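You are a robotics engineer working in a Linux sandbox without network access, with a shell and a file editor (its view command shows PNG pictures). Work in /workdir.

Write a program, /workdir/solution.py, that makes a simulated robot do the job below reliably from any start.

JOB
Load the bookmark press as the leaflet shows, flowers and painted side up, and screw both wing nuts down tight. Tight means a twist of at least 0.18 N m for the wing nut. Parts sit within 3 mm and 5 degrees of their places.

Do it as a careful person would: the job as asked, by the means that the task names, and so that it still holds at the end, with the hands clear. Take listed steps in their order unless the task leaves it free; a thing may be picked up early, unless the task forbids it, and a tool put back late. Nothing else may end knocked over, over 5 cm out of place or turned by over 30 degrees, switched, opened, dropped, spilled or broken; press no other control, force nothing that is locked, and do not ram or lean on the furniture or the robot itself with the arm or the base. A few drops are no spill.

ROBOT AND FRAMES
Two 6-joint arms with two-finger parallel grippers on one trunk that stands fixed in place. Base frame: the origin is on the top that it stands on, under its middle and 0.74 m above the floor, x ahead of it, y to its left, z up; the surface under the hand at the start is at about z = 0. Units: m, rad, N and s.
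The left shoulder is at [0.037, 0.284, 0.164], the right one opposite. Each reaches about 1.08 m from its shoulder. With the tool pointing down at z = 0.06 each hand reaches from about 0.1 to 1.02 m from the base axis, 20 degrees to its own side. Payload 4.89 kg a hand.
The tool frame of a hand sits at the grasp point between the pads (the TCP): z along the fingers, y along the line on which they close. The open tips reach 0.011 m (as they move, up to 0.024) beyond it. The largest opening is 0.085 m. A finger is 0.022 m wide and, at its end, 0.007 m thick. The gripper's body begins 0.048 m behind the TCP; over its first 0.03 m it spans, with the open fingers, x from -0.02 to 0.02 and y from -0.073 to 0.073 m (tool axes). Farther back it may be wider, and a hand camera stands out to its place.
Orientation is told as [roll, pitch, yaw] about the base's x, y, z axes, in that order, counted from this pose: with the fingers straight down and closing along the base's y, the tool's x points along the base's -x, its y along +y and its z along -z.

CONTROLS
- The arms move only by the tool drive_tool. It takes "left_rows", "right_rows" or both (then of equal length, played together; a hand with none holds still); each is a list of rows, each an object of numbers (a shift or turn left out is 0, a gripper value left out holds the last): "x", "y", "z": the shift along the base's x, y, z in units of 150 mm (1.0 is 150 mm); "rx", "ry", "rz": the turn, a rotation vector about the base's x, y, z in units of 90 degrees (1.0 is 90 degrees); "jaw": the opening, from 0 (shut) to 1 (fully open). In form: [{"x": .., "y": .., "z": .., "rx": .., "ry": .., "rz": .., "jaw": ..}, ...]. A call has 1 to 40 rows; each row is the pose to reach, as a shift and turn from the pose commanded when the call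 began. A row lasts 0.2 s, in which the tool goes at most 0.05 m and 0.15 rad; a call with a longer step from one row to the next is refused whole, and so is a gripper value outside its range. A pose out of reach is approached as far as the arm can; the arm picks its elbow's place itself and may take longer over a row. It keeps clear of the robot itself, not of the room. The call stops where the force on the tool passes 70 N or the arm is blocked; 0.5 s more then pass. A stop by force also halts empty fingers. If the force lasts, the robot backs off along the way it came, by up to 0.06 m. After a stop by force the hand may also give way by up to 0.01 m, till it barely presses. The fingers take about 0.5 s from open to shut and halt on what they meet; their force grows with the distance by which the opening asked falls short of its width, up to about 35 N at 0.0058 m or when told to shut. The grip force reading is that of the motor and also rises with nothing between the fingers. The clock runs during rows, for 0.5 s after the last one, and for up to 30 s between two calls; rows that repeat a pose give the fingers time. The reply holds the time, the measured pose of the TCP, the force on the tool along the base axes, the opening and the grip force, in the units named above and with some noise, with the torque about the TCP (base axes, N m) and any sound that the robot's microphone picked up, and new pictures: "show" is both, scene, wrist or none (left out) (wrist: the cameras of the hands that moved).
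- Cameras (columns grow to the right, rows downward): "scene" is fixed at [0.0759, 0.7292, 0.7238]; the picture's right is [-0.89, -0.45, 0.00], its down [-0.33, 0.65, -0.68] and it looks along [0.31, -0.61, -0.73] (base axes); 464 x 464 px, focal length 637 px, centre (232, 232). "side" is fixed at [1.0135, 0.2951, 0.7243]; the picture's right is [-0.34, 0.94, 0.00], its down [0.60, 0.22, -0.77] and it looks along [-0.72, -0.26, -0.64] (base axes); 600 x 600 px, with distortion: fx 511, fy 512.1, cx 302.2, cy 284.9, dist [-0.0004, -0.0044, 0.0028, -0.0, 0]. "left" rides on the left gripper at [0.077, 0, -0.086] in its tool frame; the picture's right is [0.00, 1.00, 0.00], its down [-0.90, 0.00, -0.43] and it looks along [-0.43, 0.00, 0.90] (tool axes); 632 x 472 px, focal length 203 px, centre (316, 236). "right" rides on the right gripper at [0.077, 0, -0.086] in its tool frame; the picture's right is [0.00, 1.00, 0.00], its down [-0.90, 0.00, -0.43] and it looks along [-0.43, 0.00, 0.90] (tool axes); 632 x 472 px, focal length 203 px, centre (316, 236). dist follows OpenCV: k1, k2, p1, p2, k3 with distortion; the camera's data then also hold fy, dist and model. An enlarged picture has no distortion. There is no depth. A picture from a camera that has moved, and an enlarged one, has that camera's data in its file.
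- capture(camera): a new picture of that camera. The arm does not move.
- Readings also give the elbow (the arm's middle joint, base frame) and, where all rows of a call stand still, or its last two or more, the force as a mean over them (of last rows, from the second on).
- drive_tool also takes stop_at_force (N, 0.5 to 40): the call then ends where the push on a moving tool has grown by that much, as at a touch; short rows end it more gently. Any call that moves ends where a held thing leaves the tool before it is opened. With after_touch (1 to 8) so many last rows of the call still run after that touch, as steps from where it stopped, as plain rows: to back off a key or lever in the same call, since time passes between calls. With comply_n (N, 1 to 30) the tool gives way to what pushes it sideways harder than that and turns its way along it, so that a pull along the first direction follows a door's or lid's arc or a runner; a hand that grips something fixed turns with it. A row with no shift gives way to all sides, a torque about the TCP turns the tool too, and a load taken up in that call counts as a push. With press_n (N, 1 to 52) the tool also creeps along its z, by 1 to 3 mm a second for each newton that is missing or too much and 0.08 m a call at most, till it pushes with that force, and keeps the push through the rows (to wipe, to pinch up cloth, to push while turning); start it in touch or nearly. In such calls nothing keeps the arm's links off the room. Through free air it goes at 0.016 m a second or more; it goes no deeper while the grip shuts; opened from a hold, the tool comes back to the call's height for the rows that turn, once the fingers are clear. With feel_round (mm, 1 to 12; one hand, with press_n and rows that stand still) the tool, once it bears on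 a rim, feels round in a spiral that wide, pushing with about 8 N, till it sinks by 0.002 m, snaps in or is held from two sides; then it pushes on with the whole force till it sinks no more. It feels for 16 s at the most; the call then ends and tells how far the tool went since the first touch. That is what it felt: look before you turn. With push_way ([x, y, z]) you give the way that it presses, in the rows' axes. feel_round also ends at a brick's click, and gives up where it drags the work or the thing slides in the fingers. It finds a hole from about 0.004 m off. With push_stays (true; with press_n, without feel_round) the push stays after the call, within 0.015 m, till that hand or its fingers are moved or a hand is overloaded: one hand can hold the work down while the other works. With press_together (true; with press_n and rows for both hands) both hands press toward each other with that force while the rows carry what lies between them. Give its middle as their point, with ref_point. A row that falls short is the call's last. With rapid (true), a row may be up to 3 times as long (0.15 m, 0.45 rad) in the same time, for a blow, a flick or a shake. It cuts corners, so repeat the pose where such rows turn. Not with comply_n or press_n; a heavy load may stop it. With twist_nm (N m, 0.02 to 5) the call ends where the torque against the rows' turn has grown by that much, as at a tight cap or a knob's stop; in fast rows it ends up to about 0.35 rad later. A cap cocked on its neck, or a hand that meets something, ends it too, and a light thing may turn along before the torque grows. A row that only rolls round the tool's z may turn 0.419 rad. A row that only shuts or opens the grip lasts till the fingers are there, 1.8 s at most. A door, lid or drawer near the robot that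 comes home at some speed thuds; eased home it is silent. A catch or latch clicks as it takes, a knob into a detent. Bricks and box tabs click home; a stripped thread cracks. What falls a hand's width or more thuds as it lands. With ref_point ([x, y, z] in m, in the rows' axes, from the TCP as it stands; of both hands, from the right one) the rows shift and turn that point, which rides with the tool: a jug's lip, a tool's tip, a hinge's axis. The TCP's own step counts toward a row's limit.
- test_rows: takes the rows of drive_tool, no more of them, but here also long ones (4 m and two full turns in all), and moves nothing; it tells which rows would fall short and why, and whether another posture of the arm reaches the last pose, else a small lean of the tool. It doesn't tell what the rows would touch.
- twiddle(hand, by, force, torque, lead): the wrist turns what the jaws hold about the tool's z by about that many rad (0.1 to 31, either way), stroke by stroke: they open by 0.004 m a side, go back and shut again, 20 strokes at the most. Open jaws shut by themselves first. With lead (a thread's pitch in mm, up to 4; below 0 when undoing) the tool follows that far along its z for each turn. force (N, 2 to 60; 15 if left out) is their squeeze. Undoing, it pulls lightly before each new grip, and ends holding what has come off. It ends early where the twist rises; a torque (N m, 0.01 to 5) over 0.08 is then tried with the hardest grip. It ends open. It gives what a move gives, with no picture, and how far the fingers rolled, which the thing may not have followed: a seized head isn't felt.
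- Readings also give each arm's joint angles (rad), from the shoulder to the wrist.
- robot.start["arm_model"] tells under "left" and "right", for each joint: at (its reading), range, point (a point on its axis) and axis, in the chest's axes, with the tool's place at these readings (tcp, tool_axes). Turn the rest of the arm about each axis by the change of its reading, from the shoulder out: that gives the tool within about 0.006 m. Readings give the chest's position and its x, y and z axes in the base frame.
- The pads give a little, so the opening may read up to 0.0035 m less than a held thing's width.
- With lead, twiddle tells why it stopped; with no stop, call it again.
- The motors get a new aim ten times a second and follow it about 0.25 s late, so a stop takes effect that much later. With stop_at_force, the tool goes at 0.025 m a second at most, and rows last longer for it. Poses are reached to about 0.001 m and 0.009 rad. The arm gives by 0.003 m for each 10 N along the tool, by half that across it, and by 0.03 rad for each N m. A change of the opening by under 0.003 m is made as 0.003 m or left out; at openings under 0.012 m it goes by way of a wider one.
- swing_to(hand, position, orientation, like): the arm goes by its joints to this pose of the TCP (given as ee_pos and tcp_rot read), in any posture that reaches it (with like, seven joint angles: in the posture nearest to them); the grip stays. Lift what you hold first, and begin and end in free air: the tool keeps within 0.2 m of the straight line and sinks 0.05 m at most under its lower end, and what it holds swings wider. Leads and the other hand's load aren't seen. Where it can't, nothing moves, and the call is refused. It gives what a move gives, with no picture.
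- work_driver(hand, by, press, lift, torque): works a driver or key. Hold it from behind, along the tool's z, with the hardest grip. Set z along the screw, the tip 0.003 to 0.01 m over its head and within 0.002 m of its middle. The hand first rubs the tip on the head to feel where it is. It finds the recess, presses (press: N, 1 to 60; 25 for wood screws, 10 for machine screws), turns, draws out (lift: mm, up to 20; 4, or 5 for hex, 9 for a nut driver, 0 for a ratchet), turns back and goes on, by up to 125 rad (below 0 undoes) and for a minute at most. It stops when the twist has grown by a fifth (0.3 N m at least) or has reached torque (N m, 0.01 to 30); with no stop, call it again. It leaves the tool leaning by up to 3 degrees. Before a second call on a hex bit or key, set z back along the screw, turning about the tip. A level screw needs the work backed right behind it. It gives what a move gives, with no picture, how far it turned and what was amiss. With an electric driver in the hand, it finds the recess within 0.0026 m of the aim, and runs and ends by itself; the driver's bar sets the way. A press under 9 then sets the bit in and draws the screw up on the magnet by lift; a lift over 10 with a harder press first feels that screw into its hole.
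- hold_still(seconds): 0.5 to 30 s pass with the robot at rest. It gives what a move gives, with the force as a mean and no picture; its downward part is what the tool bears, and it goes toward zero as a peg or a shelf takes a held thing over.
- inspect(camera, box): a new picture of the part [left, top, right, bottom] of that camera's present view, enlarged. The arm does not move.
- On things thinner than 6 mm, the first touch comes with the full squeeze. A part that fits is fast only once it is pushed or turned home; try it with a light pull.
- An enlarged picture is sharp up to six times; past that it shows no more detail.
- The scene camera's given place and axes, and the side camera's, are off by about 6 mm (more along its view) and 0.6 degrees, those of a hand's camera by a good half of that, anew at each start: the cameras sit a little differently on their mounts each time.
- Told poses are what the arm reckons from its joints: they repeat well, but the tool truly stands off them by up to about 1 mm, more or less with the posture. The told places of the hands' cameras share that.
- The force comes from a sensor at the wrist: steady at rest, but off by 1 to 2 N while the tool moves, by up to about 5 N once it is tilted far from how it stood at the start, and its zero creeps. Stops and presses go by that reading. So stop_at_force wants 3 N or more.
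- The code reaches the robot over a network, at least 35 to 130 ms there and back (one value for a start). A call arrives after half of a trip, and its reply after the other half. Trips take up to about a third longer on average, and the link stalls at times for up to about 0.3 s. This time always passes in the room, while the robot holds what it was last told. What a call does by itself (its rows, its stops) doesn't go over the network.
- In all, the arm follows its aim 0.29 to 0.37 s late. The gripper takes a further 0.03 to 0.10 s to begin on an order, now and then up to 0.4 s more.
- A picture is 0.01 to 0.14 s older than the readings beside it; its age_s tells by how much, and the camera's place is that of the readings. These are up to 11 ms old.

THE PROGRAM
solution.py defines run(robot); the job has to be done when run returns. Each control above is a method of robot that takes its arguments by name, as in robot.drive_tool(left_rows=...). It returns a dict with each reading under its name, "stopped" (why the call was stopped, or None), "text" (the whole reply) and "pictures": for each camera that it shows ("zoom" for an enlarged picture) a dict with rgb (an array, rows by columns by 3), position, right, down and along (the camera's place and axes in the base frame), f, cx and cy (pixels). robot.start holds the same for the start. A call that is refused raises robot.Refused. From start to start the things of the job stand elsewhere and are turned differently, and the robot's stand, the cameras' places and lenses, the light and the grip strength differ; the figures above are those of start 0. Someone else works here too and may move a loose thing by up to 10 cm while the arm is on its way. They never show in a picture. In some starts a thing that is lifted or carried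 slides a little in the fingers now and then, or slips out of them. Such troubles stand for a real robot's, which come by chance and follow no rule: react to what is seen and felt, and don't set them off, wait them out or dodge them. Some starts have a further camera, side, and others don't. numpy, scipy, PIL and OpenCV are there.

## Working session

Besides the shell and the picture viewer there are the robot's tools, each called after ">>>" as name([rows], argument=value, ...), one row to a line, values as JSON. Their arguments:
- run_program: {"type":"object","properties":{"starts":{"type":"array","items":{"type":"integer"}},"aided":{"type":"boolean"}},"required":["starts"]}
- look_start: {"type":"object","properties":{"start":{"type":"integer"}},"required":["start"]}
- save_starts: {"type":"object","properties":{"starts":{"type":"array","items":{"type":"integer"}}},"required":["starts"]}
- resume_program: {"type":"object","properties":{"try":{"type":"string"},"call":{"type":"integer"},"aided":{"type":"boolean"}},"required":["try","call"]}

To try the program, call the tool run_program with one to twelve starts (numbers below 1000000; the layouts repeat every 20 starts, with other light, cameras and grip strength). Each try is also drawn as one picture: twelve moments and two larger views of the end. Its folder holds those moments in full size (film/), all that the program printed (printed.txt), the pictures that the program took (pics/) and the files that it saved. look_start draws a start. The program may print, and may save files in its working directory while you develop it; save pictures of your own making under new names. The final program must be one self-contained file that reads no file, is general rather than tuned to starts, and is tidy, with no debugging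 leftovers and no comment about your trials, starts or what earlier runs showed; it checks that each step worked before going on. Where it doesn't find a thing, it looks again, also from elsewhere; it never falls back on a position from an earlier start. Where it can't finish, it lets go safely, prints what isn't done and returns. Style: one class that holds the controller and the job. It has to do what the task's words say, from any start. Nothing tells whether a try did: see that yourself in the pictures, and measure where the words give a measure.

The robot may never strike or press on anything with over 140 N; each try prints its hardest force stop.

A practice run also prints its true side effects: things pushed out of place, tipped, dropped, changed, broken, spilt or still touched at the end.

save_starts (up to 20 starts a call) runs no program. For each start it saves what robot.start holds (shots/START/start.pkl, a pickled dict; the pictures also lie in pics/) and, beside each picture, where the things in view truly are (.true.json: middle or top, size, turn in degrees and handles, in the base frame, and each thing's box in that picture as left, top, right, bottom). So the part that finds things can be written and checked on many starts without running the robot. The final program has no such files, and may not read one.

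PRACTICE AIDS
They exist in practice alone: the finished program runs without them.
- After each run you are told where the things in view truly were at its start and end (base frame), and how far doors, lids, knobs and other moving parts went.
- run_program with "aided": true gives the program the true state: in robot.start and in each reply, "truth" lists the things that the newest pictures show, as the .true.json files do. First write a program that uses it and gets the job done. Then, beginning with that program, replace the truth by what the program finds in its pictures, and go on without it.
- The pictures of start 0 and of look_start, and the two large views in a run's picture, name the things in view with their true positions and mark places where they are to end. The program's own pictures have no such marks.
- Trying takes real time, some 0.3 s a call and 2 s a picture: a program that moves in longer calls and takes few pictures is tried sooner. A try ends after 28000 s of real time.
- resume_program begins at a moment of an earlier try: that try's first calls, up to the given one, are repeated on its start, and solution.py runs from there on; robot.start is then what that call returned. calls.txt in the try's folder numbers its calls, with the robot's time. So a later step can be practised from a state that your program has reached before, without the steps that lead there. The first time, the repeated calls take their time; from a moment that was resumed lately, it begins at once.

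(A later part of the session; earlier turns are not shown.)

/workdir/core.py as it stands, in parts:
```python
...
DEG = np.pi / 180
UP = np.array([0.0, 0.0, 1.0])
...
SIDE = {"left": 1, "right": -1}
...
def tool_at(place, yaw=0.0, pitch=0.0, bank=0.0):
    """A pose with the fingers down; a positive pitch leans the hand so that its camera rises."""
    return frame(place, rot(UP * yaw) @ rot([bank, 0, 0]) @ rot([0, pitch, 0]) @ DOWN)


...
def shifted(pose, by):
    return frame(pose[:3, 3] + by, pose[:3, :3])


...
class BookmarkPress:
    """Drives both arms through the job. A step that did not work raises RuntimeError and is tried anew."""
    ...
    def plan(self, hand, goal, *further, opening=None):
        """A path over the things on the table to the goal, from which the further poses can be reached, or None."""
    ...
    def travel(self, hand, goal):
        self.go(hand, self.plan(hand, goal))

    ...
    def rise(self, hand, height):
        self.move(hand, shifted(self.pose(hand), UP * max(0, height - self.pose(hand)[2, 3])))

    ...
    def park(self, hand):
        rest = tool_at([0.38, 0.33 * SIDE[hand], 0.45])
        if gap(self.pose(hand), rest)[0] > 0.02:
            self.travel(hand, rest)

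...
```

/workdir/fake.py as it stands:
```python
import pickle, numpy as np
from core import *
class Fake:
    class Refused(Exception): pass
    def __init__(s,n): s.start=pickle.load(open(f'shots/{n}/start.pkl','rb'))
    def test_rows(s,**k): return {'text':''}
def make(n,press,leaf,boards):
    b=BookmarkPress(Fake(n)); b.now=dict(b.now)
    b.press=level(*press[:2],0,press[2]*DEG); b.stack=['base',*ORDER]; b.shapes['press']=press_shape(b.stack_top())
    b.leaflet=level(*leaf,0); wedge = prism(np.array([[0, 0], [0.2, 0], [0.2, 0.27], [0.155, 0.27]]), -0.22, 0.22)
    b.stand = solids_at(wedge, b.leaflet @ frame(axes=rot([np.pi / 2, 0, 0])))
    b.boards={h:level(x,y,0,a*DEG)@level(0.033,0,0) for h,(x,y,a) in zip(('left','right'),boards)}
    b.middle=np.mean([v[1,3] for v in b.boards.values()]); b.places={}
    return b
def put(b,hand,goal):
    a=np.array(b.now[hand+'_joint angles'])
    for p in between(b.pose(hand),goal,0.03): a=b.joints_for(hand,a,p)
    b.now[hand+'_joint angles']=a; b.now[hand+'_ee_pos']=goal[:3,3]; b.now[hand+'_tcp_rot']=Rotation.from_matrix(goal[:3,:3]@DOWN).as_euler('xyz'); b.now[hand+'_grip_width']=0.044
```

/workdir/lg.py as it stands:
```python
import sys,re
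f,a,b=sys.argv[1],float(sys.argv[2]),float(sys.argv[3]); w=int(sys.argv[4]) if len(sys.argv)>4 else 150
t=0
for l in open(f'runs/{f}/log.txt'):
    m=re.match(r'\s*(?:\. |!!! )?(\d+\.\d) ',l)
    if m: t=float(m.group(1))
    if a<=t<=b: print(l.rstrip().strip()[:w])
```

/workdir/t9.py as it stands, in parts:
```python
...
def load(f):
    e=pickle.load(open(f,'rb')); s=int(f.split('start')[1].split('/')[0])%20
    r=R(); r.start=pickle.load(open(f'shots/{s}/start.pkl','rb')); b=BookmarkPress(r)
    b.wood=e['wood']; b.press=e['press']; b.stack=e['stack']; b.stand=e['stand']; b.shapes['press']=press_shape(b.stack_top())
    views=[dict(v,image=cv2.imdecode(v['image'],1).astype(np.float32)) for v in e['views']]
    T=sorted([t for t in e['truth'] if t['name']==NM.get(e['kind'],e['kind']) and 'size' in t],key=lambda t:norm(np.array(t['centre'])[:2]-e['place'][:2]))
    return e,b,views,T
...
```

```bash
cd /workdir && python3 lg.py 035_start3 715 745 330 | head -60; echo; python3 lg.py 035_start16 436 445 420 | head -50
```

```text
715.3 take_nut [168.2 272.6 15.9 h-18.1 t89.2]
pinches 20 [(35, 91), (53, 101), (68, 91), (68, 91)] roll 21
TEST left hand would fall short: row 11 (row 11: the arm would meet the robot's body; short by 0.008 m and 0.0 rad; no clear posture reaches the last pose from here; it does with the tool turned by [-0.07, -0.227, -0.087] rad about the base axes)
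TEST left hand would fall short: row 25 (row 25: the arm would meet the robot's body; short by 0.008 m and 0.0 rad; no clear posture reaches the last pose from here; it does with the tool turned by [-0.07, -0.227, -0.087] rad about the base axes)
TEST right hand would fall short: row 17, 18, 19, 20, 21, 22, 23, 24 (row 17: the arm would meet the other arm; short by 0.019 m and 0.035 rad; no clear posture reaches the last pose from here)
TEST right hand would fall short: row 19, 20, 21, 22, 23, 24, 25, 26 (row 19: the arm would meet the other arm; short by 0.016 m and 0.035 rad; no clear posture reaches the last pose from here)
TEST right hand would fall short: row 17, 18, 19, 20, 21, 22, 23, 24, 25 (row 17: the arm would meet the other arm; short by 0.016 m and 0.035 rad; no clear posture reaches the last pose from here)
TEST right hand would fall short: row 19, 20, 21, 22, 23, 24, 25, 26, 27 (row 19: the arm would meet the other arm; short by 0.013 m and 0.035 rad; no clear posture reaches the last pose from here)
TEST right hand would fall short: row 17, 18, 19, 20, 21, 22, 23, 24 (row 17: the arm would meet the other arm; short by 0.016 m and 0.035 rad; no clear posture reaches the last pose from here)
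TEST right hand would fall short: row 19, 20, 21, 22, 23, 24, 25, 26 (row 19: the arm would meet the other arm; short by 0.015 m and 0.035 rad; no clear posture reaches the last pose from here)
TEST right hand would fall short: row 17, 18, 19, 20, 21, 22, 23, 24, 25 (row 17: the arm would meet the other arm; short by 0.017 m and 0.035 rad; no clear posture reaches the last pose from here)
TEST right hand would fall short: row 19, 20, 21, 22, 23, 24, 25, 26, 27 (row 19: the arm would meet the other arm; short by 0.015 m and 0.035 rad; no clear posture reaches the last pose from here)
TEST right hand would fall short: row 17, 18, 19, 20, 21, 22, 23, 24 (row 17: the arm would meet the other arm; short by 0.011 m and 0.017 rad; no clear posture reaches the last pose from here)
TEST right hand would fall short: row 19, 20, 21, 22, 23, 24, 25, 26 (row 19: the arm would meet the other arm; short by 0.008 m and 0.017 rad; no clear posture reaches the last pose from here)
TEST right hand would fall short: row 17, 18, 19, 20, 21, 22, 23, 24 (row 17: the arm would meet the other arm; short by 0.016 m and 0.017 rad; no clear posture reaches the last pose from here)
TEST right hand would fall short: row 19, 20, 21, 22, 23, 24, 25, 26 (row 19: the arm would meet the other arm; short by 0.013 m and 0.035 rad; no clear posture reaches the last pose from here)
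TEST left hand would fall short: row 18 (row 18: the arm would meet the robot's body; short by 0.023 m and 0.0 rad; no clear posture reaches the last pose from here; it does with the tool turned by [-0.122, -0.209, -0.087] rad about the base axes)
TEST left hand would fall short: row 25 (row 25: the arm would meet the robot's body; short by 0.023 m and 0.0 rad; no clear posture reaches the last pose from here; it does with the tool turned by [-0.122, -0.209, -0.087] rad about the base axes)
TEST left hand would fall short: row 16, 17, 18, 19 (row 16: the arm would meet the robot's body; short by 0.024 m and 0.0 rad; no clear posture reaches the last pose from here; it does with the tool turned by [-0.035, -0.262, -0.052] rad about the base axes)
TEST left hand would fall short: row 23, 24, 25, 26 (row 23: the arm would meet the robot's body; short by 0.024 m and 0.0 rad; no clear posture reaches the last pose from here; it does with the tool turned by [-0.035, -0.262, -0.052] rad about the base axes)
TEST left hand would fall short: row 10, 11, 12, 13, 14, 15, 16, 17, 18 (row 10: the arm would meet the robot's body; short by 0.018 m and 0.052 rad; no clear posture reaches the last pose from here; it does with the tool turned by [0.471, 0.209, -0.122] rad about the base axes)
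TEST left hand would fall short: row 17, 18, 19, 20, 21, 22, 23, 24, 25 (row 17: the arm would meet the robot's body; short by 0.009 m and 0.052 rad; no clear posture reaches the last pose from here; it does with the tool turned by [0.471, 0.209, -0.122] rad about the base axes)
TEST left hand would fall short: row 23 (row 23: the arm would meet the robot's body; short by 0.005 m and 0.0 rad; no clear posture reaches the last pose from here; it does with the tool turned by [0.07, 0.227, 0.087] rad about the base axes)
TEST left hand would fall short: row 17 (row 17: the arm would meet the robot's body; short by 0.005 m and 0.0 rad; no clear posture reaches the last pose from here; it does with the tool turned by [0.07, 0.227, 0.087] rad about the base axes)
TEST left hand would fall short: row 14, 15, 16, 17, 18, 19, 20, 21, 22, 23, 24 (row 14: the arm would meet the robot's body; short by 0.023 m and 0.105 rad; no clear posture reaches the last pose from here; it does with the tool turned by [0.454, 0.209, -0.122] rad about the base axes)
TEST left hand would fall short: row 11, 12, 13, 14, 15, 16, 17, 18 (row 11: the arm would meet the robot's body; short by 0.009 m and 0.07 rad; no clear posture reaches the last pose from here; it does with the tool turned by [0.454, 0.209, -0.122] rad about the base axes)
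TEST left hand would fall short: row 25 (row 25: the arm would meet the robot's body; short by 0.02 m and 0.0 rad; no clear posture reaches the last pose from here; it does with the tool turned by [0.122, 0.227, 0.087] rad about the base axes)
TEST left hand would fall short: row 18 (row 18: the arm would meet the robot's body; short by 0.02 m and 0.0 rad; no clear posture reaches the last pose from here; it does with the tool turned by [0.122, 0.227, 0.087] rad about the base axes)
TEST right hand would fall short: row 17, 18, 19, 20, 21, 22, 23, 24, 25 (row 17: the arm would meet the other arm; short by 0.014 m and 0.017 rad; no clear posture reaches the last pose from here)
TEST right hand would fall short: row 19, 20, 21, 22, 23, 24, 25, 26, 27 (row 19: the arm would meet the other arm; short by 0.011 m and 0.017 rad; no clear posture reaches the last pose from here)
TEST right hand would fall short: row 17, 18, 19, 20, 21, 22, 23, 24, 25 (row 17: the arm would meet the other arm; short by 0.012 m and 0.017 rad; no clear posture reaches the last pose from here)
TEST right hand would fall short: row 19, 20, 21, 22, 23, 24, 25, 26, 27 (row 19: the arm would meet the other arm; short by 0.011 m and 0.035 rad; no clear posture reaches the last pose from here)
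TEST right hand would fall short: row 15, 16, 17, 18, 19, 20, 21 (row 15: the arm would meet the other arm; short by 0.048 m and 0.279 rad; no clear posture reaches the last pose from here)
TEST right hand would fall short: row 18, 19, 20, 21, 22, 23, 24, 25 (row 18: the arm would meet the other arm; short by 0.018 m and 0.157 rad; no clear posture reaches the last pose from here)
TEST right hand would fall short: row 18, 19, 20, 21, 22, 23, 24 (row 18: the arm would meet the other arm; short by 0.039 m and 0.087 rad; no clear posture reaches the last pose from here)
TEST right hand would fall short: row 20, 21, 22, 23, 24, 25, 26 (row 20: the arm would meet the other arm; short by 0.03 m and 0.105 rad; no clear posture reaches the last pose from here)
TEST right hand would fall short: row 18, 19, 20, 21, 22, 23, 24 (row 18: the arm would meet the other arm; short by 0.042 m and 0.105 rad; no clear posture reaches the last pose from here)
TEST right hand would fall short: row 21, 22, 23, 24, 25, 26, 27 (row 21: the arm would meet the other arm; short by 0.037 m and 0.122 rad; no clear posture reaches the last pose from here)
TEST right hand would fall short: row 17, 18, 19, 20, 21, 22, 23, 24 (row 17: the arm would meet the other arm; short by 0.025 m and 0.052 rad; no clear posture reaches the last pose from here)
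TEST right hand would fall short: row 19, 20, 21, 22, 23, 24, 25, 26 (row 19: the arm would meet the other arm; short by 0.022 m and 0.052 rad; no clear posture reaches the last pose from here)
TEST right hand would fall short: row 15, 16, 17, 18, 19, 20, 21, 22 (row 15: the arm would meet the other arm; short by 0.006 m and 0.035 rad; no clear posture reaches the last pose from here)
TEST right hand would fall short: row 18, 19, 20, 21, 22, 23, 24, 25 (row 18: the arm would meet the other arm; short by 0.022 m and 0.192 rad; no clear posture reaches the last pose from here)
TEST right hand would fall short: row 15, 16, 17, 18, 19, 20, 21, 22 (row 15: the arm would meet the other arm; short by 0.004 m and 0.017 rad; no clear posture reaches the last pose from here)
TEST right hand would fall short: row 19, 20, 21, 22, 23, 24, 25, 26 (row 19: the arm would meet the other arm; short by 0.021 m and 0.192 rad; no clear posture reaches the last pose from here)
TEST right hand would fall short: row 17, 18, 19, 20, 21, 22, 23, 24, 25 (row 17: the arm would meet the other arm; short by 0.009 m and 0.017 rad; no clear posture reaches the last pose from here)
TEST right hand would fall short: row 21, 22, 23, 24, 25, 26, 27, 28, 29 (row 21: the arm would meet the other arm; short by 0.011 m and 0.035 rad; no clear posture reaches the last pose from here)
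TEST right hand would fall short: row 17, 18, 19, 20, 21, 22, 23, 24, 25 (row 17: the arm would meet the other arm; short by 0.027 m and 0.052 rad; no clear posture reaches the last pose from here)
TEST right hand would fall short: row 19, 20, 21, 22, 23, 24, 25, 26, 27 (row 19: the arm would meet the other arm; short by 0.024 m and 0.07 rad; no clear posture reaches the last pose from here)
720.3 draw_clear [0.1682 0.2726 0.0159] (([156.3 305.2 40.3 h166.3 t140.0] [ 0.048  -0.0831  0.    ]) ([153.8 307.2 41.0 h166.3 t155.0] [ 0.048  -0.0831  0.    ]) ([147.8 300.4 41.0 h86.3 t155.0] [ 0.048  -0.0831  0.    ]) ([149.5 297.3 40.3 h166.3 t140.0] [ 0.0679 -0.0679  0.    ]) ([148.8 296.8 40.3 h86.3 t140.0] [ 0.048  -0.0
TEST left hand would fall short: row 14 (row 14: the arm would meet the robot's body; short by 0.005 m and 0.0 rad; another posture of the arm reaches the last pose)
TEST left hand would fall short: row 18 (row 18: the arm would meet the robot's body; short by 0.005 m and 0.0 rad; another posture of the arm reaches the last pose)
TEST left hand would fall short: row 12, 13, 14, 15, 16, 17, 18, 19 (row 12: the arm would meet the robot's body; short by 0.029 m and 0.035 rad; another posture of the arm reaches the last pose)
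TEST left hand would fall short: row 15, 16, 17, 18, 19, 20, 21, 22 (row 15: the arm would meet the robot's body; short by 0.006 m and 0.017 rad; another posture of the arm reaches the last pose)
TEST left hand would fall short: row 19 (row 19: the arm would meet the robot's body; short by 0.003 m and 0.0 rad; another posture of the arm reaches the last pose)
TEST left hand would fall short: row 26 (row 26: the arm would meet the robot's body; short by 0.003 m and 0.0 rad; another posture of the arm reaches the last pose)
. 735.8 {'stop_at_force': 3}  [0.148, 0.3002, 0.0385] 1.508 F [-0.1, 0.2, -1.1] Mz 0.06 w 0.012 []
. 739.1 {'stop_at_force': 4} row 8 (left hand): F by as much [0.157, 0.2855, 0.0378] 1.508 F [-0.1, -0.3, -1.4] Mz 0.06 w 0.012 []
!!! 740.6 take_nut the fingers found no hold on the wing nut
744.2 fasten
744.2 find_nut

436.5 take_nut [167.4 344.1 15.9 h-75.1 t89.0]
pinches 20 [(35, 91), (53, 101), (67, 91), (68, 91)] roll 19
TEST right hand would fall short: row 18, 19, 20, 21, 22, 23, 24, 25, 26, 27 (row 18: the arm would meet the other arm; short by 0.006 m and 0.0 rad; no clear posture reaches the last pose from here)
TEST right hand would fall short: row 20, 21, 22, 23, 24, 25, 26, 27, 28, 29 (row 20: the arm would meet the other arm; short by 0.011 m and 0.0 rad; no clear posture reaches the last pose from here)
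TEST right hand would fall short: row 18, 19, 20, 21, 22, 23, 24, 25, 26, 27 (row 18: the arm would meet the other arm; short by 0.018 m and 0.0 rad; no clear posture reaches the last pose from here)
TEST right hand would fall short: row 20, 21, 22, 23, 24, 25, 26, 27, 28, 29 (row 20: the arm would meet the other arm; short by 0.019 m and 0.017 rad; no clear posture reaches the last pose from here)
TEST right hand would fall short: row 18, 19, 20, 21, 22, 23, 24, 25, 26, 27 (row 18: the arm would meet the other arm; short by 0.015 m and 0.0 rad; no clear posture reaches the last pose from here)
TEST right hand would fall short: row 20, 21, 22, 23, 24, 25, 26, 27, 28, 29 (row 20: the arm would meet the other arm; short by 0.019 m and 0.0 rad; no clear posture reaches the last pose from here)
TEST right hand would fall short: row 19, 20, 21, 22, 23, 24, 25, 26, 27 (row 19: the arm would meet the other arm; short by 0.041 m and 0.017 rad; no clear posture reaches the last pose from here)
TEST right hand would fall short: row 21, 22, 23, 24, 25, 26, 27, 28, 29 (row 21: the arm would meet the other arm; short by 0.038 m and 0.035 rad; no clear posture reaches the last pose from here)
TEST right hand would fall short: row 20, 21, 22, 23, 24, 25, 26, 27, 28, 29 (row 20: the arm would meet the other arm; short by 0.026 m and 0.017 rad; no clear posture reaches the last pose from here)
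TEST right hand would fall short: row 18, 19, 20, 21, 22, 23, 24, 25, 26 (row 18: the arm would meet the other arm; short by 0.029 m and 0.0 rad; no clear posture reaches the last pose from here)
TEST right hand would fall short: row 20, 21, 22, 23, 24, 25, 26, 27, 28 (row 20: the arm would meet the other arm; short by 0.031 m and 0.017 rad; no clear posture reaches the last pose from here)
TEST left hand would fall short: row 11, 12, 13, 14, 15, 16, 17, 18, 19 (row 11: the arm would meet the robot's body; short by 0.022 m and 0.209 rad; no clear posture reaches the last pose from here)
TEST left hand would fall short: row 16, 17, 18, 19, 20, 21, 22, 23 (row 16: the arm would meet the robot's body; short by 0.017 m and 0.227 rad; no clear posture reaches the last pose from here)
TEST left hand would fall short: row 11, 12, 13, 14, 15, 16, 17, 18, 19 (row 11: the arm would meet the robot's body; short by 0.014 m and 0.122 rad; no clear posture reaches the last pose from here; it does with the tool turned by [0.471, 0.122, -0.175] rad about the base axes)
TEST left hand would fall short: row 16, 17, 18, 19, 20, 21, 22, 23 (row 16: the arm would meet the robot's body; short by 0.022 m and 0.262 rad; no clear posture reaches the last pose from here; it does with the tool turned by [0.471, 0.122, -0.175] rad about the base axes)
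TEST left hand would fall short: row 10, 11, 12, 13, 14, 15, 16, 17 (row 10: the arm would meet the robot's body; short by 0.033 m and 0.035 rad; no clear posture reaches the last pose from here; it does with the tool turned by [0.244, 0.454, -0.122] rad about the base axes)
TEST left hand would fall short: row 16, 17, 18, 19, 20, 21, 22 (row 16: the arm would meet the robot's body; short by 0.038 m and 0.052 rad; no clear posture reaches the last pose from here; it does with the tool turned by [0.244, 0.454, -0.122] rad about the base axes)
TEST left hand would fall short: row 12, 13, 14, 15, 16, 17, 18, 19, 20 (row 12: the arm would meet the robot's body; short by 0.019 m and 0.175 rad; no clear posture reaches the last pose from here)
TEST left hand would fall short: row 16, 17, 18, 19, 20, 21, 22, 23, 24 (row 16: the arm would meet the robot's body; short by 0.005 m and 0.07 rad; no clear posture reaches the last pose from here)
TEST left hand would fall short: row 10, 11, 12, 13, 14, 15, 16 (row 10: the arm would meet the robot's body; short by 0.035 m and 0.052 rad; no clear posture reaches the last pose from here)
TEST left hand would fall short: row 15, 16, 17, 18, 19, 20, 21 (row 15: the arm would meet the robot's body; short by 0.006 m and 0.017 rad; no clear posture reaches the last pose from here)
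TEST right hand would fall short: row 19, 20, 21, 22, 23, 24, 25, 26, 27, 28, 29 (row 19: the arm would meet the other arm; short by 0.004 m and 0.0 rad; no clear posture reaches the last pose from here)
TEST right hand would fall short: row 18, 19, 20, 21, 22, 23, 24, 25, 26, 27 (row 18: the arm would meet the other arm; short by 0.005 m and 0.0 rad; no clear posture reaches the last pose from here)
TEST right hand would fall short: row 20, 21, 22, 23, 24, 25, 26, 27, 28, 29 (row 20: the arm would meet the other arm; short by 0.006 m and 0.0 rad; no clear posture reaches the last pose from here)
TEST right hand would fall short: row 12, 13, 14, 15, 16, 17, 18 (row 12: the arm would meet the other arm; short by 0.027 m and 0.122 rad; no clear posture reaches the last pose from here)
TEST right hand would fall short: row 16, 17, 18, 19, 20, 21, 22 (row 16: the arm would meet the other arm; short by 0.049 m and 0.297 rad; no clear posture reaches the last pose from here)
TEST right hand would fall short: row 14, 15, 16, 17, 18, 19 (row 14: the arm would meet the other arm; short by 0.059 m and 0.262 rad; no clear posture reaches the last pose from here)
TEST right hand would fall short: row 16, 17, 18, 19, 20, 21, 22 (row 16: the arm would meet the other arm; short by 0.025 m and 0.14 rad; no clear posture reaches the last pose from here)
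TEST right hand would fall short: row 12, 13, 14, 15, 16, 17, 18 (row 12: the arm would meet the other arm; short by 0.027 m and 0.105 rad; no clear posture reaches the last pose from here)
TEST right hand would fall short: row 15, 16, 17, 18, 19, 20, 21 (row 15: the arm would meet the other arm; short by 0.049 m and 0.279 rad; no clear posture reaches the last pose from here)
TEST right hand would fall short: row 13, 14, 15, 16, 17, 18 (row 13: the arm would meet the other arm; short by 0.03 m and 0.14 rad; no clear posture reaches the last pose from here)
TEST right hand would fall short: row 15, 16, 17, 18, 19, 20, 21 (row 15: the arm would meet the other arm; short by 0.004 m and 0.017 rad; no clear posture reaches the last pose from here)
TEST right hand would fall short: row 14, 15, 16, 17, 18, 19 (row 14: the arm would meet the other arm; short by 0.053 m and 0.244 rad; no clear posture reaches the last pose from here)
TEST right hand would fall short: row 17, 18, 19, 20, 21, 22, 23 (row 17: the arm would meet the other arm; short by 0.02 m and 0.122 rad; no clear posture reaches the last pose from here)
TEST right hand would fall short: row 16, 17, 18, 19, 20, 21, 22, 23 (row 16: the arm would meet the other arm; short by 0.042 m and 0.244 rad; no clear posture reaches the last pose from here)
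TEST right hand would fall short: row 15, 16, 17, 18, 19 (row 15: the arm would meet the other arm; short by 0.041 m and 0.0 rad; no clear posture reaches the last pose from here; it does with the tool turned by [0.244, 0.454, -0.122] rad about the base axes)
TEST right hand would fall short: row 19, 20, 21, 22, 23 (row 19: the arm would meet the other arm; short by 0.029 m and 0.0 rad; no clear posture reaches the last pose from here; it does with the tool turned by [0.244, 0.454, -0.122] rad about the base axes)
TEST right hand would fall short: row 19, 20, 21, 22, 23, 24, 25, 26, 27 (row 19: the arm would meet the other arm; short by 0.022 m and 0.017 rad; no clear posture reaches the last pose from here)
TEST right hand would fall short: row 21, 22, 23, 24, 25, 26, 27, 28, 29 (row 21: the arm would meet the other arm; short by 0.008 m and 0.0 rad; no clear posture reaches the last pose from here)
TEST right hand would fall short: row 13, 14, 15, 16, 17 (row 13: the arm would meet the other arm; short by 0.062 m and 0.244 rad; no clear posture reaches the last pose from here)
TEST right hand would fall short: row 16, 17, 18, 19, 20, 21 (row 16: the arm would meet the other arm; short by 0.024 m and 0.14 rad; no clear posture reaches the last pose from here)
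TEST right hand would fall short: row 15, 16, 17, 18, 19, 20, 21, 22 (row 15: the arm would meet the other arm; short by 0.046 m and 0.262 rad; no clear posture reaches the last pose from here)
TEST right hand would fall short: row 15, 16, 17, 18, 19, 20 (row 15: the arm would meet the other arm; short by 0.019 m and 0.087 rad; no clear posture reaches the last pose from here)
TEST right hand would fall short: row 19, 20, 21, 22, 23, 24 (row 19: the arm would meet the other arm; short by 0.015 m and 0.087 rad; no clear posture reaches the last pose from here)
TEST right hand would fall short: row 19, 20, 21, 22, 23, 24, 25, 26 (row 19: the arm would meet the other arm; short by 0.041 m and 0.035 rad; no clear posture reaches the last pose from here)
TEST right hand would fall short: row 21, 22, 23, 24, 25, 26, 27, 28 (row 21: the arm would meet the other arm; short by 0.004 m and 0.0 rad; no clear posture reaches the last pose from here)
441.2 draw_clear [0.1674 0.3441 0.0159] (([152.3 385.2 40.3 h-175.3 t140.0] [ 0.068  -0.1178  0.    ]) ([148.9 372.6 41.0 h104.7 t155.0] [ 0.068  -0.1178  0.    ]) ([150.2 386.0 41.0 h-175.3 t155.0] [ 0.068  -0.1178  0.    ]) ([150.6 368.8 40.3 h104.7 t140.0] [ 0.068  -0.1178  0.    ]) ([145.1 382.7 38.2 h-150.0 t180.0] [ 0.068  -0.1178  0.    ]) ([153.8 374.5 40.3 h144.7 t140.0] [ 0.068  -0.1178  0.    ]))
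TEST left hand would fall short: row 10, 11, 12, 13, 14, 15, 16, 17, 18, 19, 20 (row 10: the arm would meet the robot's body; short by 0.014 m and 0.017 rad; another posture of the arm reaches the last pose)Traceback (most recent call last):
  File "/workdir/lg.py", line 7, in <module>
    if a<=t<=b: print(l.rstrip().strip()[:w])
                ~~~~~^^^^^^^^^^^^^^^^^^^^^^^^
BrokenPipeError: [Errno 32] Broken pipe
```

```bash
cd /workdir && python3 - <<'E'
import pickle,numpy as np
s=pickle.load(open('shots/0/start.pkl','rb'))
a=s['arm_model']['left']
for k,v in a.items(): print(k,np.round(v,3).tolist())
E
cat /tmp/t.py
```

```text
at [0.169, 0.008, 0.0, 1.701, 1.709, 1.571, 0.169]
range [[-2.967, 2.967], [-1.658, 1.955], [0.0, 0.0], [0.035, 2.862], [-1.152, 4.765], [-2.967, 2.967], [-3.054, 3.054]]
point [[0.06, 0.42, 0.0], [0.037, 0.284, 0.0], [0.037, 0.284, 0.0], [0.062, 0.412, 0.425], [0.445, 0.347, 0.371], [0.424, 0.222, 0.371], [0.522, 0.205, 0.271]]
axis [[0.0, 0.0, -1.0], [0.168, 0.986, 0.0], [0.0, 0.0, 0.0], [0.168, 0.986, 0.0], [-0.168, -0.986, 0.0], [0.986, -0.168, -0.0], [0.0, 0.0, 1.0]]
import sys,time; sys.path.insert(0,'/workdir')
from fake import *
def N(x,y,z,h,t,r=0): return frame(np.array([x,y,z])/1000,rot(UP*h*DEG)@rot([t*DEG,0,0])@rot([0,0,r*DEG]))
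C=((16,(0.294,0.111,-37),(0.467,0.098),((0.278,0.385,-4),(0.272,-0.189,14)),N(167.3,343.4,15.8,-74.6,90,18)),
   (16,(0.294,0.111,-37),(0.467,0.098),((0.278,0.385,-4),(0.272,-0.189,14)),N(111,-112,15.8,-52,90,18)),
   (18,(0.317,0,-55),(0.465,-0.04),((0.268,0.262,5),(0.305,-0.285,0)),N(120,190,6.8,160,90,-18)),
   (18,(0.317,0,-55),(0.465,-0.04),((0.268,0.262,5),(0.305,-0.285,0)),N(115,-170,6.8,121,90,-18)),
   (9,(0.27,-0.07,-2),(0.457,-0.05),((0.294,0.238,2),(0.305,-0.335,0)),N(166,297,18,132,180)),
   (9,(0.27,-0.07,-2),(0.457,-0.05),((0.294,0.238,2),(0.305,-0.335,0)),N(386,-472,6.8,-90,90)))
for n,pr,lf,bo,nut in C:
    b=make(n,pr,lf,bo); put(b,'right',tool_at([.35,-.33,.17],55*DEG)); put(b,'left',tool_at([.35,.33,.17],-55*DEG))
    H=b.hands_for(nut[:3,3])
    t=time.time(); P=b.nut_pinches(nut); print(n,len(P),[(round(c),round(np.arcsin(p[2,0])/DEG),''.join(h[0] for h in H if b.plan(h,shifted(p,.04*UP),p,opening=.04))) for c,p in P[:9]])
    t=time.time(); S=b.nudges(nut); print('   nudges',len(S),round(time.time()-t,2),[(*np.round(s*1000)[:2].astype(int).tolist(),round(np.arcsin(p[2,0])/DEG),''.join(h[0] for h in H if b.plan(h,shifted(p,.03*UP),p,shifted(p,s),opening=.012))) for p,s in S[:14]])Traceback (most recent call last):
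  File "<stdin>", line 4, in <module>
    return _wrapfunc(a, 'round', decimals=decimals, out=out)
    return _wrapit(obj, method, *args, **kwds)
    result = getattr(arr, method)(*args, **kwds)
numpy._core._exceptions._UFuncOutputCastingError: Cannot cast ufunc 'multiply' output from dtype('float64') to dtype('bool') with casting rule 'same_kind'
```

```bash
cd /workdir && python3 lg.py 035_start3 1399 1440 200 | grep -v TEST | head -60; ls runs/035_start3 | tail -12
```

```text
1399.0 take_nut [374.4 -306.9 18.1 h90.2 t1.6]
pinches 36 [(-97, 178), (-97, 178), (-67, 178), (-67, 178)] roll 0
-> best_nut  ([374.6 -306.8 18.4 h90.5 t1.2] 0.6366) [0.64, 0.63]
. 1413.3 {'stop_at_force': 3}  [0.3746, -0.3072, 0.0402] 0.002 F [-0.4, 0.7, -0.6] Mz -0.02 w 0.04 []
-> best_nut  ([374.5 -307.6 98.1 h90.8 t1.3] 0.6679) [0.67, 0.66, 0.42, 0.37]
-> see_held_nut  [0.6 -0.4 21.9 h89.3 t178.8] [0.67, 0.66, 0.42, 0.37]
-> take_nut  (right [0.6 -0.4 21.9 h89.3 t178.8])
1415.9 start_thread right [0.6 -0.4 21.9 h89.3 t178.8]
-> stroke_start  1.658
-> best_nut  ([301.1 103.3 107.8 h-174.6 t0.9] 0.6523) [0.65, 0.65, 0.44, 0.34]
-> see_held_nut  [0.7 -0.4 21.9 h89.6 t178.9] [0.65, 0.65, 0.44, 0.34]
-> see_press  True [0.47, 0.41, 0.4, 0.4] [343.0 59.2 0.0 h-47.2 t0.0]
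-> best_nut  ([290.7 115.6 208.2 h-174.6 t0.9] 0.6641) [0.66, 0.66, 0.37, 0.35]
-> see_held_nut  [0.8 -0.4 21.7 h89.6 t179.2] [0.66, 0.66, 0.37, 0.35]
-> see_press  True [0.61, 0.61, 0.61, 0.4] [354.9 47.3 0.0 h-47.0 t0.0]
-> best_nut  ([302.1 103.2 108.0 h-174.6 t1.2] 0.6451) [0.65, 0.65, 0.44, 0.35]
-> see_held_nut  [0.7 -0.4 21.8 h89.6 t178.9] [0.65, 0.65, 0.44, 0.35]
-> see_press  True [0.47, 0.47, 0.47, 0.38] [343.1 59.2 0.0 h-47.2 t0.0]
-> best_nut  ([290.9 116.1 288.5 h-174.6 t0.8] 0.6462) [0.65, 0.65, 0.43, 0.37]
-> see_held_nut  [0.7 -0.4 21.7 h89.6 t179.2] [0.65, 0.65, 0.43, 0.37]
-> see_press  True [0.63, 0.63, 0.63, 0.47] [354.7 47.4 0.0 h-47.0 t0.0]
-> best_nut  ([301.9 104.1 108.4 h-174.6 t1.1] 0.6529) [0.65, 0.65, 0.43, 0.33]
-> see_held_nut  [0.7 -0.4 21.8 h89.6 t179.0] [0.65, 0.65, 0.43, 0.33]
-> see_press  True [0.47, 0.44, 0.44, 0.39] [343.1 59.2 0.0 h-47.2 t0.0]
!!! 1431.3 start_thread the press is not in sight
1433.3 put_back right
o186_see_held_nut.jpg
o187_best_nut.jpg
o188_see_held_nut.jpg
o189_best_nut.jpg
o190_see_held_nut.jpg
o191_best_nut.jpg
o192_see_held_nut.jpg
o193_best_nut.jpg
o194_see_held_nut.jpg
pics
printed.txt
solution.py
```

View /workdir/start0/pics/000_side.png

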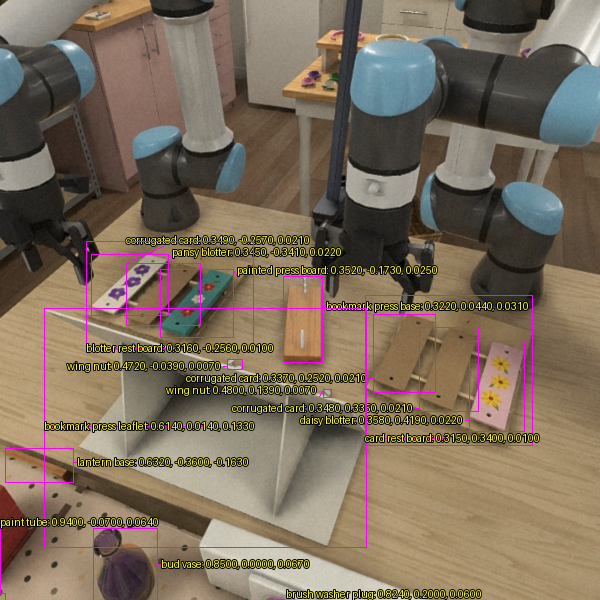

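```bash
cd /workdir && cp core.py v/core_035.py && cat > exp_tuck.py <<'E'


def run(robot):
    b=BookmarkPress(robot)
    for hand in SIDE: b.rise(hand,0.34)
    b.middle=0.05
    b.travel('right',tool_at([0.36,-0.05,0.2]))
    for name,tuck in (('park',tool_at([0.38,0.33,0.45])),('A',tool_at([0.2,0.18,0.62],-50*DEG)),('B',tool_at([0.13,0.15,0.65],-70*DEG))):
        try: b.travel('left',tuck)
        except RuntimeError as e: print(name,e); continue
        print(name,b.now['left_joint angles'],b.now['left_elbow'])
        for y in (0.19,0.25,0.3,0.35,0.42,0.48,0.54):
            out=[]
            for x in (0.1,0.14,0.17,0.2,0.24):
                if np.hypot(x-0.06,y-0.42)<0.12: out.append('   -    '); continue
                s=''
                for yaw in range(-180,180,45):
                    p=tool_at([x,y,0.035],yaw*DEG)
                    s+='o' if b.plan('right',shifted(p,0.04*UP),p,opening=0.04) else '.'
                out.append(s)
            print(y,*out)
    b.travel('right',tool_at([0.2,0.34,0.12],-90*DEG))
    robot.capture(camera='scene')
    b.park('right'); b.park('left')
E
cat core.py exp_tuck.py > solution.py
```

```text
(no output)
```

>>> run_program(starts=[0], aided=true)

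```text
start 0: the program ran to its end; ended at 131 s after 724 calls; force stops 0; side effects: none; picture: runs/036_start0/film.png
truly, at the start (base frame, m): bookmark press base middle [0.322, 0.044, 0.031], turned 18.0 degrees; corrugated card middle [0.337, 0.252, 0.021], turned -7.0 degrees; pansy blotter middle [0.345, -0.341, 0.022], turned -2.0 degrees; corrugated card middle [0.349, -0.257, 0.021], turned -2.0 degrees; daisy blotter middle [0.358, 0.419, 0.022], turned -7.0 degrees; corrugated card middle [0.348, 0.335, 0.021], turned -7.0 degrees; painted press board middle [0.352, -0.173, 0.025], turned -2.0 degrees; wing nut middle [0.48, 0.139, 0.007], turned -33.0 degrees; wing nut middle [0.472, -0.039, 0.007], turned -117.0 degrees; bookmark press leaflet middle [0.614, 0.014, 0.133], turned -91.0 degrees; blotter rest board middle [0.316, -0.256, 0.01], turned -92.0 degrees; card rest board middle [0.315, 0.34, 0.01], turned -97.0 degrees; brush washer plug middle [0.824, 0.2, 0.06], turned 90.0 degrees; bud vase middle [0.85, 0.0, 0.067], turned 0.0 degrees; lantern base middle [0.632, -0.36, -0.163], turned -90.0 degrees; paint tube middle [0.94, -0.07, 0.064], turned 80.0 degrees
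truly, at the end (base frame, m): bookmark press base middle [0.322, 0.044, 0.031], turned 18.0 degrees; corrugated card middle [0.337, 0.252, 0.021], turned -7.0 degrees; pansy blotter middle [0.345, -0.341, 0.022], turned -2.0 degrees; corrugated card middle [0.349, -0.257, 0.021], turned -2.0 degrees; daisy blotter middle [0.358, 0.419, 0.022], turned -7.0 degrees; corrugated card middle [0.348, 0.335, 0.021], turned -7.0 degrees; painted press board middle [0.352, -0.173, 0.025], turned -2.0 degrees; wing nut middle [0.48, 0.139, 0.007], turned -33.0 degrees; wing nut middle [0.472, -0.039, 0.007], turned -117.0 degrees; card rest board middle [0.315, 0.34, 0.01], turned -97.0 degrees
park [-0.141, -0.396, 0.0, 1.613, 1.218, 1.569, -0.141] [-0.101, 0.3901, 0.556]
0.19 ........ ........ ........ o.o...oo oooooooo
0.25 ........ ........ ........ ........ oo.o.o.o
0.3 ........ ........ ........ ........ oo.o.o.o
0.35    -        -     ........ ........ oooo..oo
0.42    -        -        -     ........ oooo.ooo
0.48    -        -     ........ ........ ........
0.54 ........ ........ ........ ........ ........
A [0.538, -0.286, 0.0, 1.023, 0.737, 1.571, -0.335] [-0.0471, 0.4749, 0.5719]
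0.19 o.o.o.oo oooooooo oooooooo oooooooo oooooooo
0.25 ........ oo...o.o oooooooo oooooooo oooooooo
0.3 ........ ........ o.o...oo ooo.oooo oooooooo
0.35    -        -     ........ o......o oooooooo
0.42    -        -        -     ........ oooooooo
0.48    -        -     ........ ........ ........
0.54 ........ ........ ........ ........ ........
B [0.815, -0.218, 0.0, 0.867, 0.649, 1.569, -0.403] [-0.008, 0.4819, 0.579]
0.19 oooooooo oooooooo oooooooo oooooooo oooooooo
0.25 o.....oo oooooooo oooooooo oooooooo oooooooo
0.3 ........ ......oo o.o.o.oo oooooooo oooooooo
0.35    -        -     ........ o......o oooooooo
0.42    -        -        -     ........ oooooooo
0.48    -        -     ........ ........ ........
0.54 ........ ........ ........ ........ ........
```

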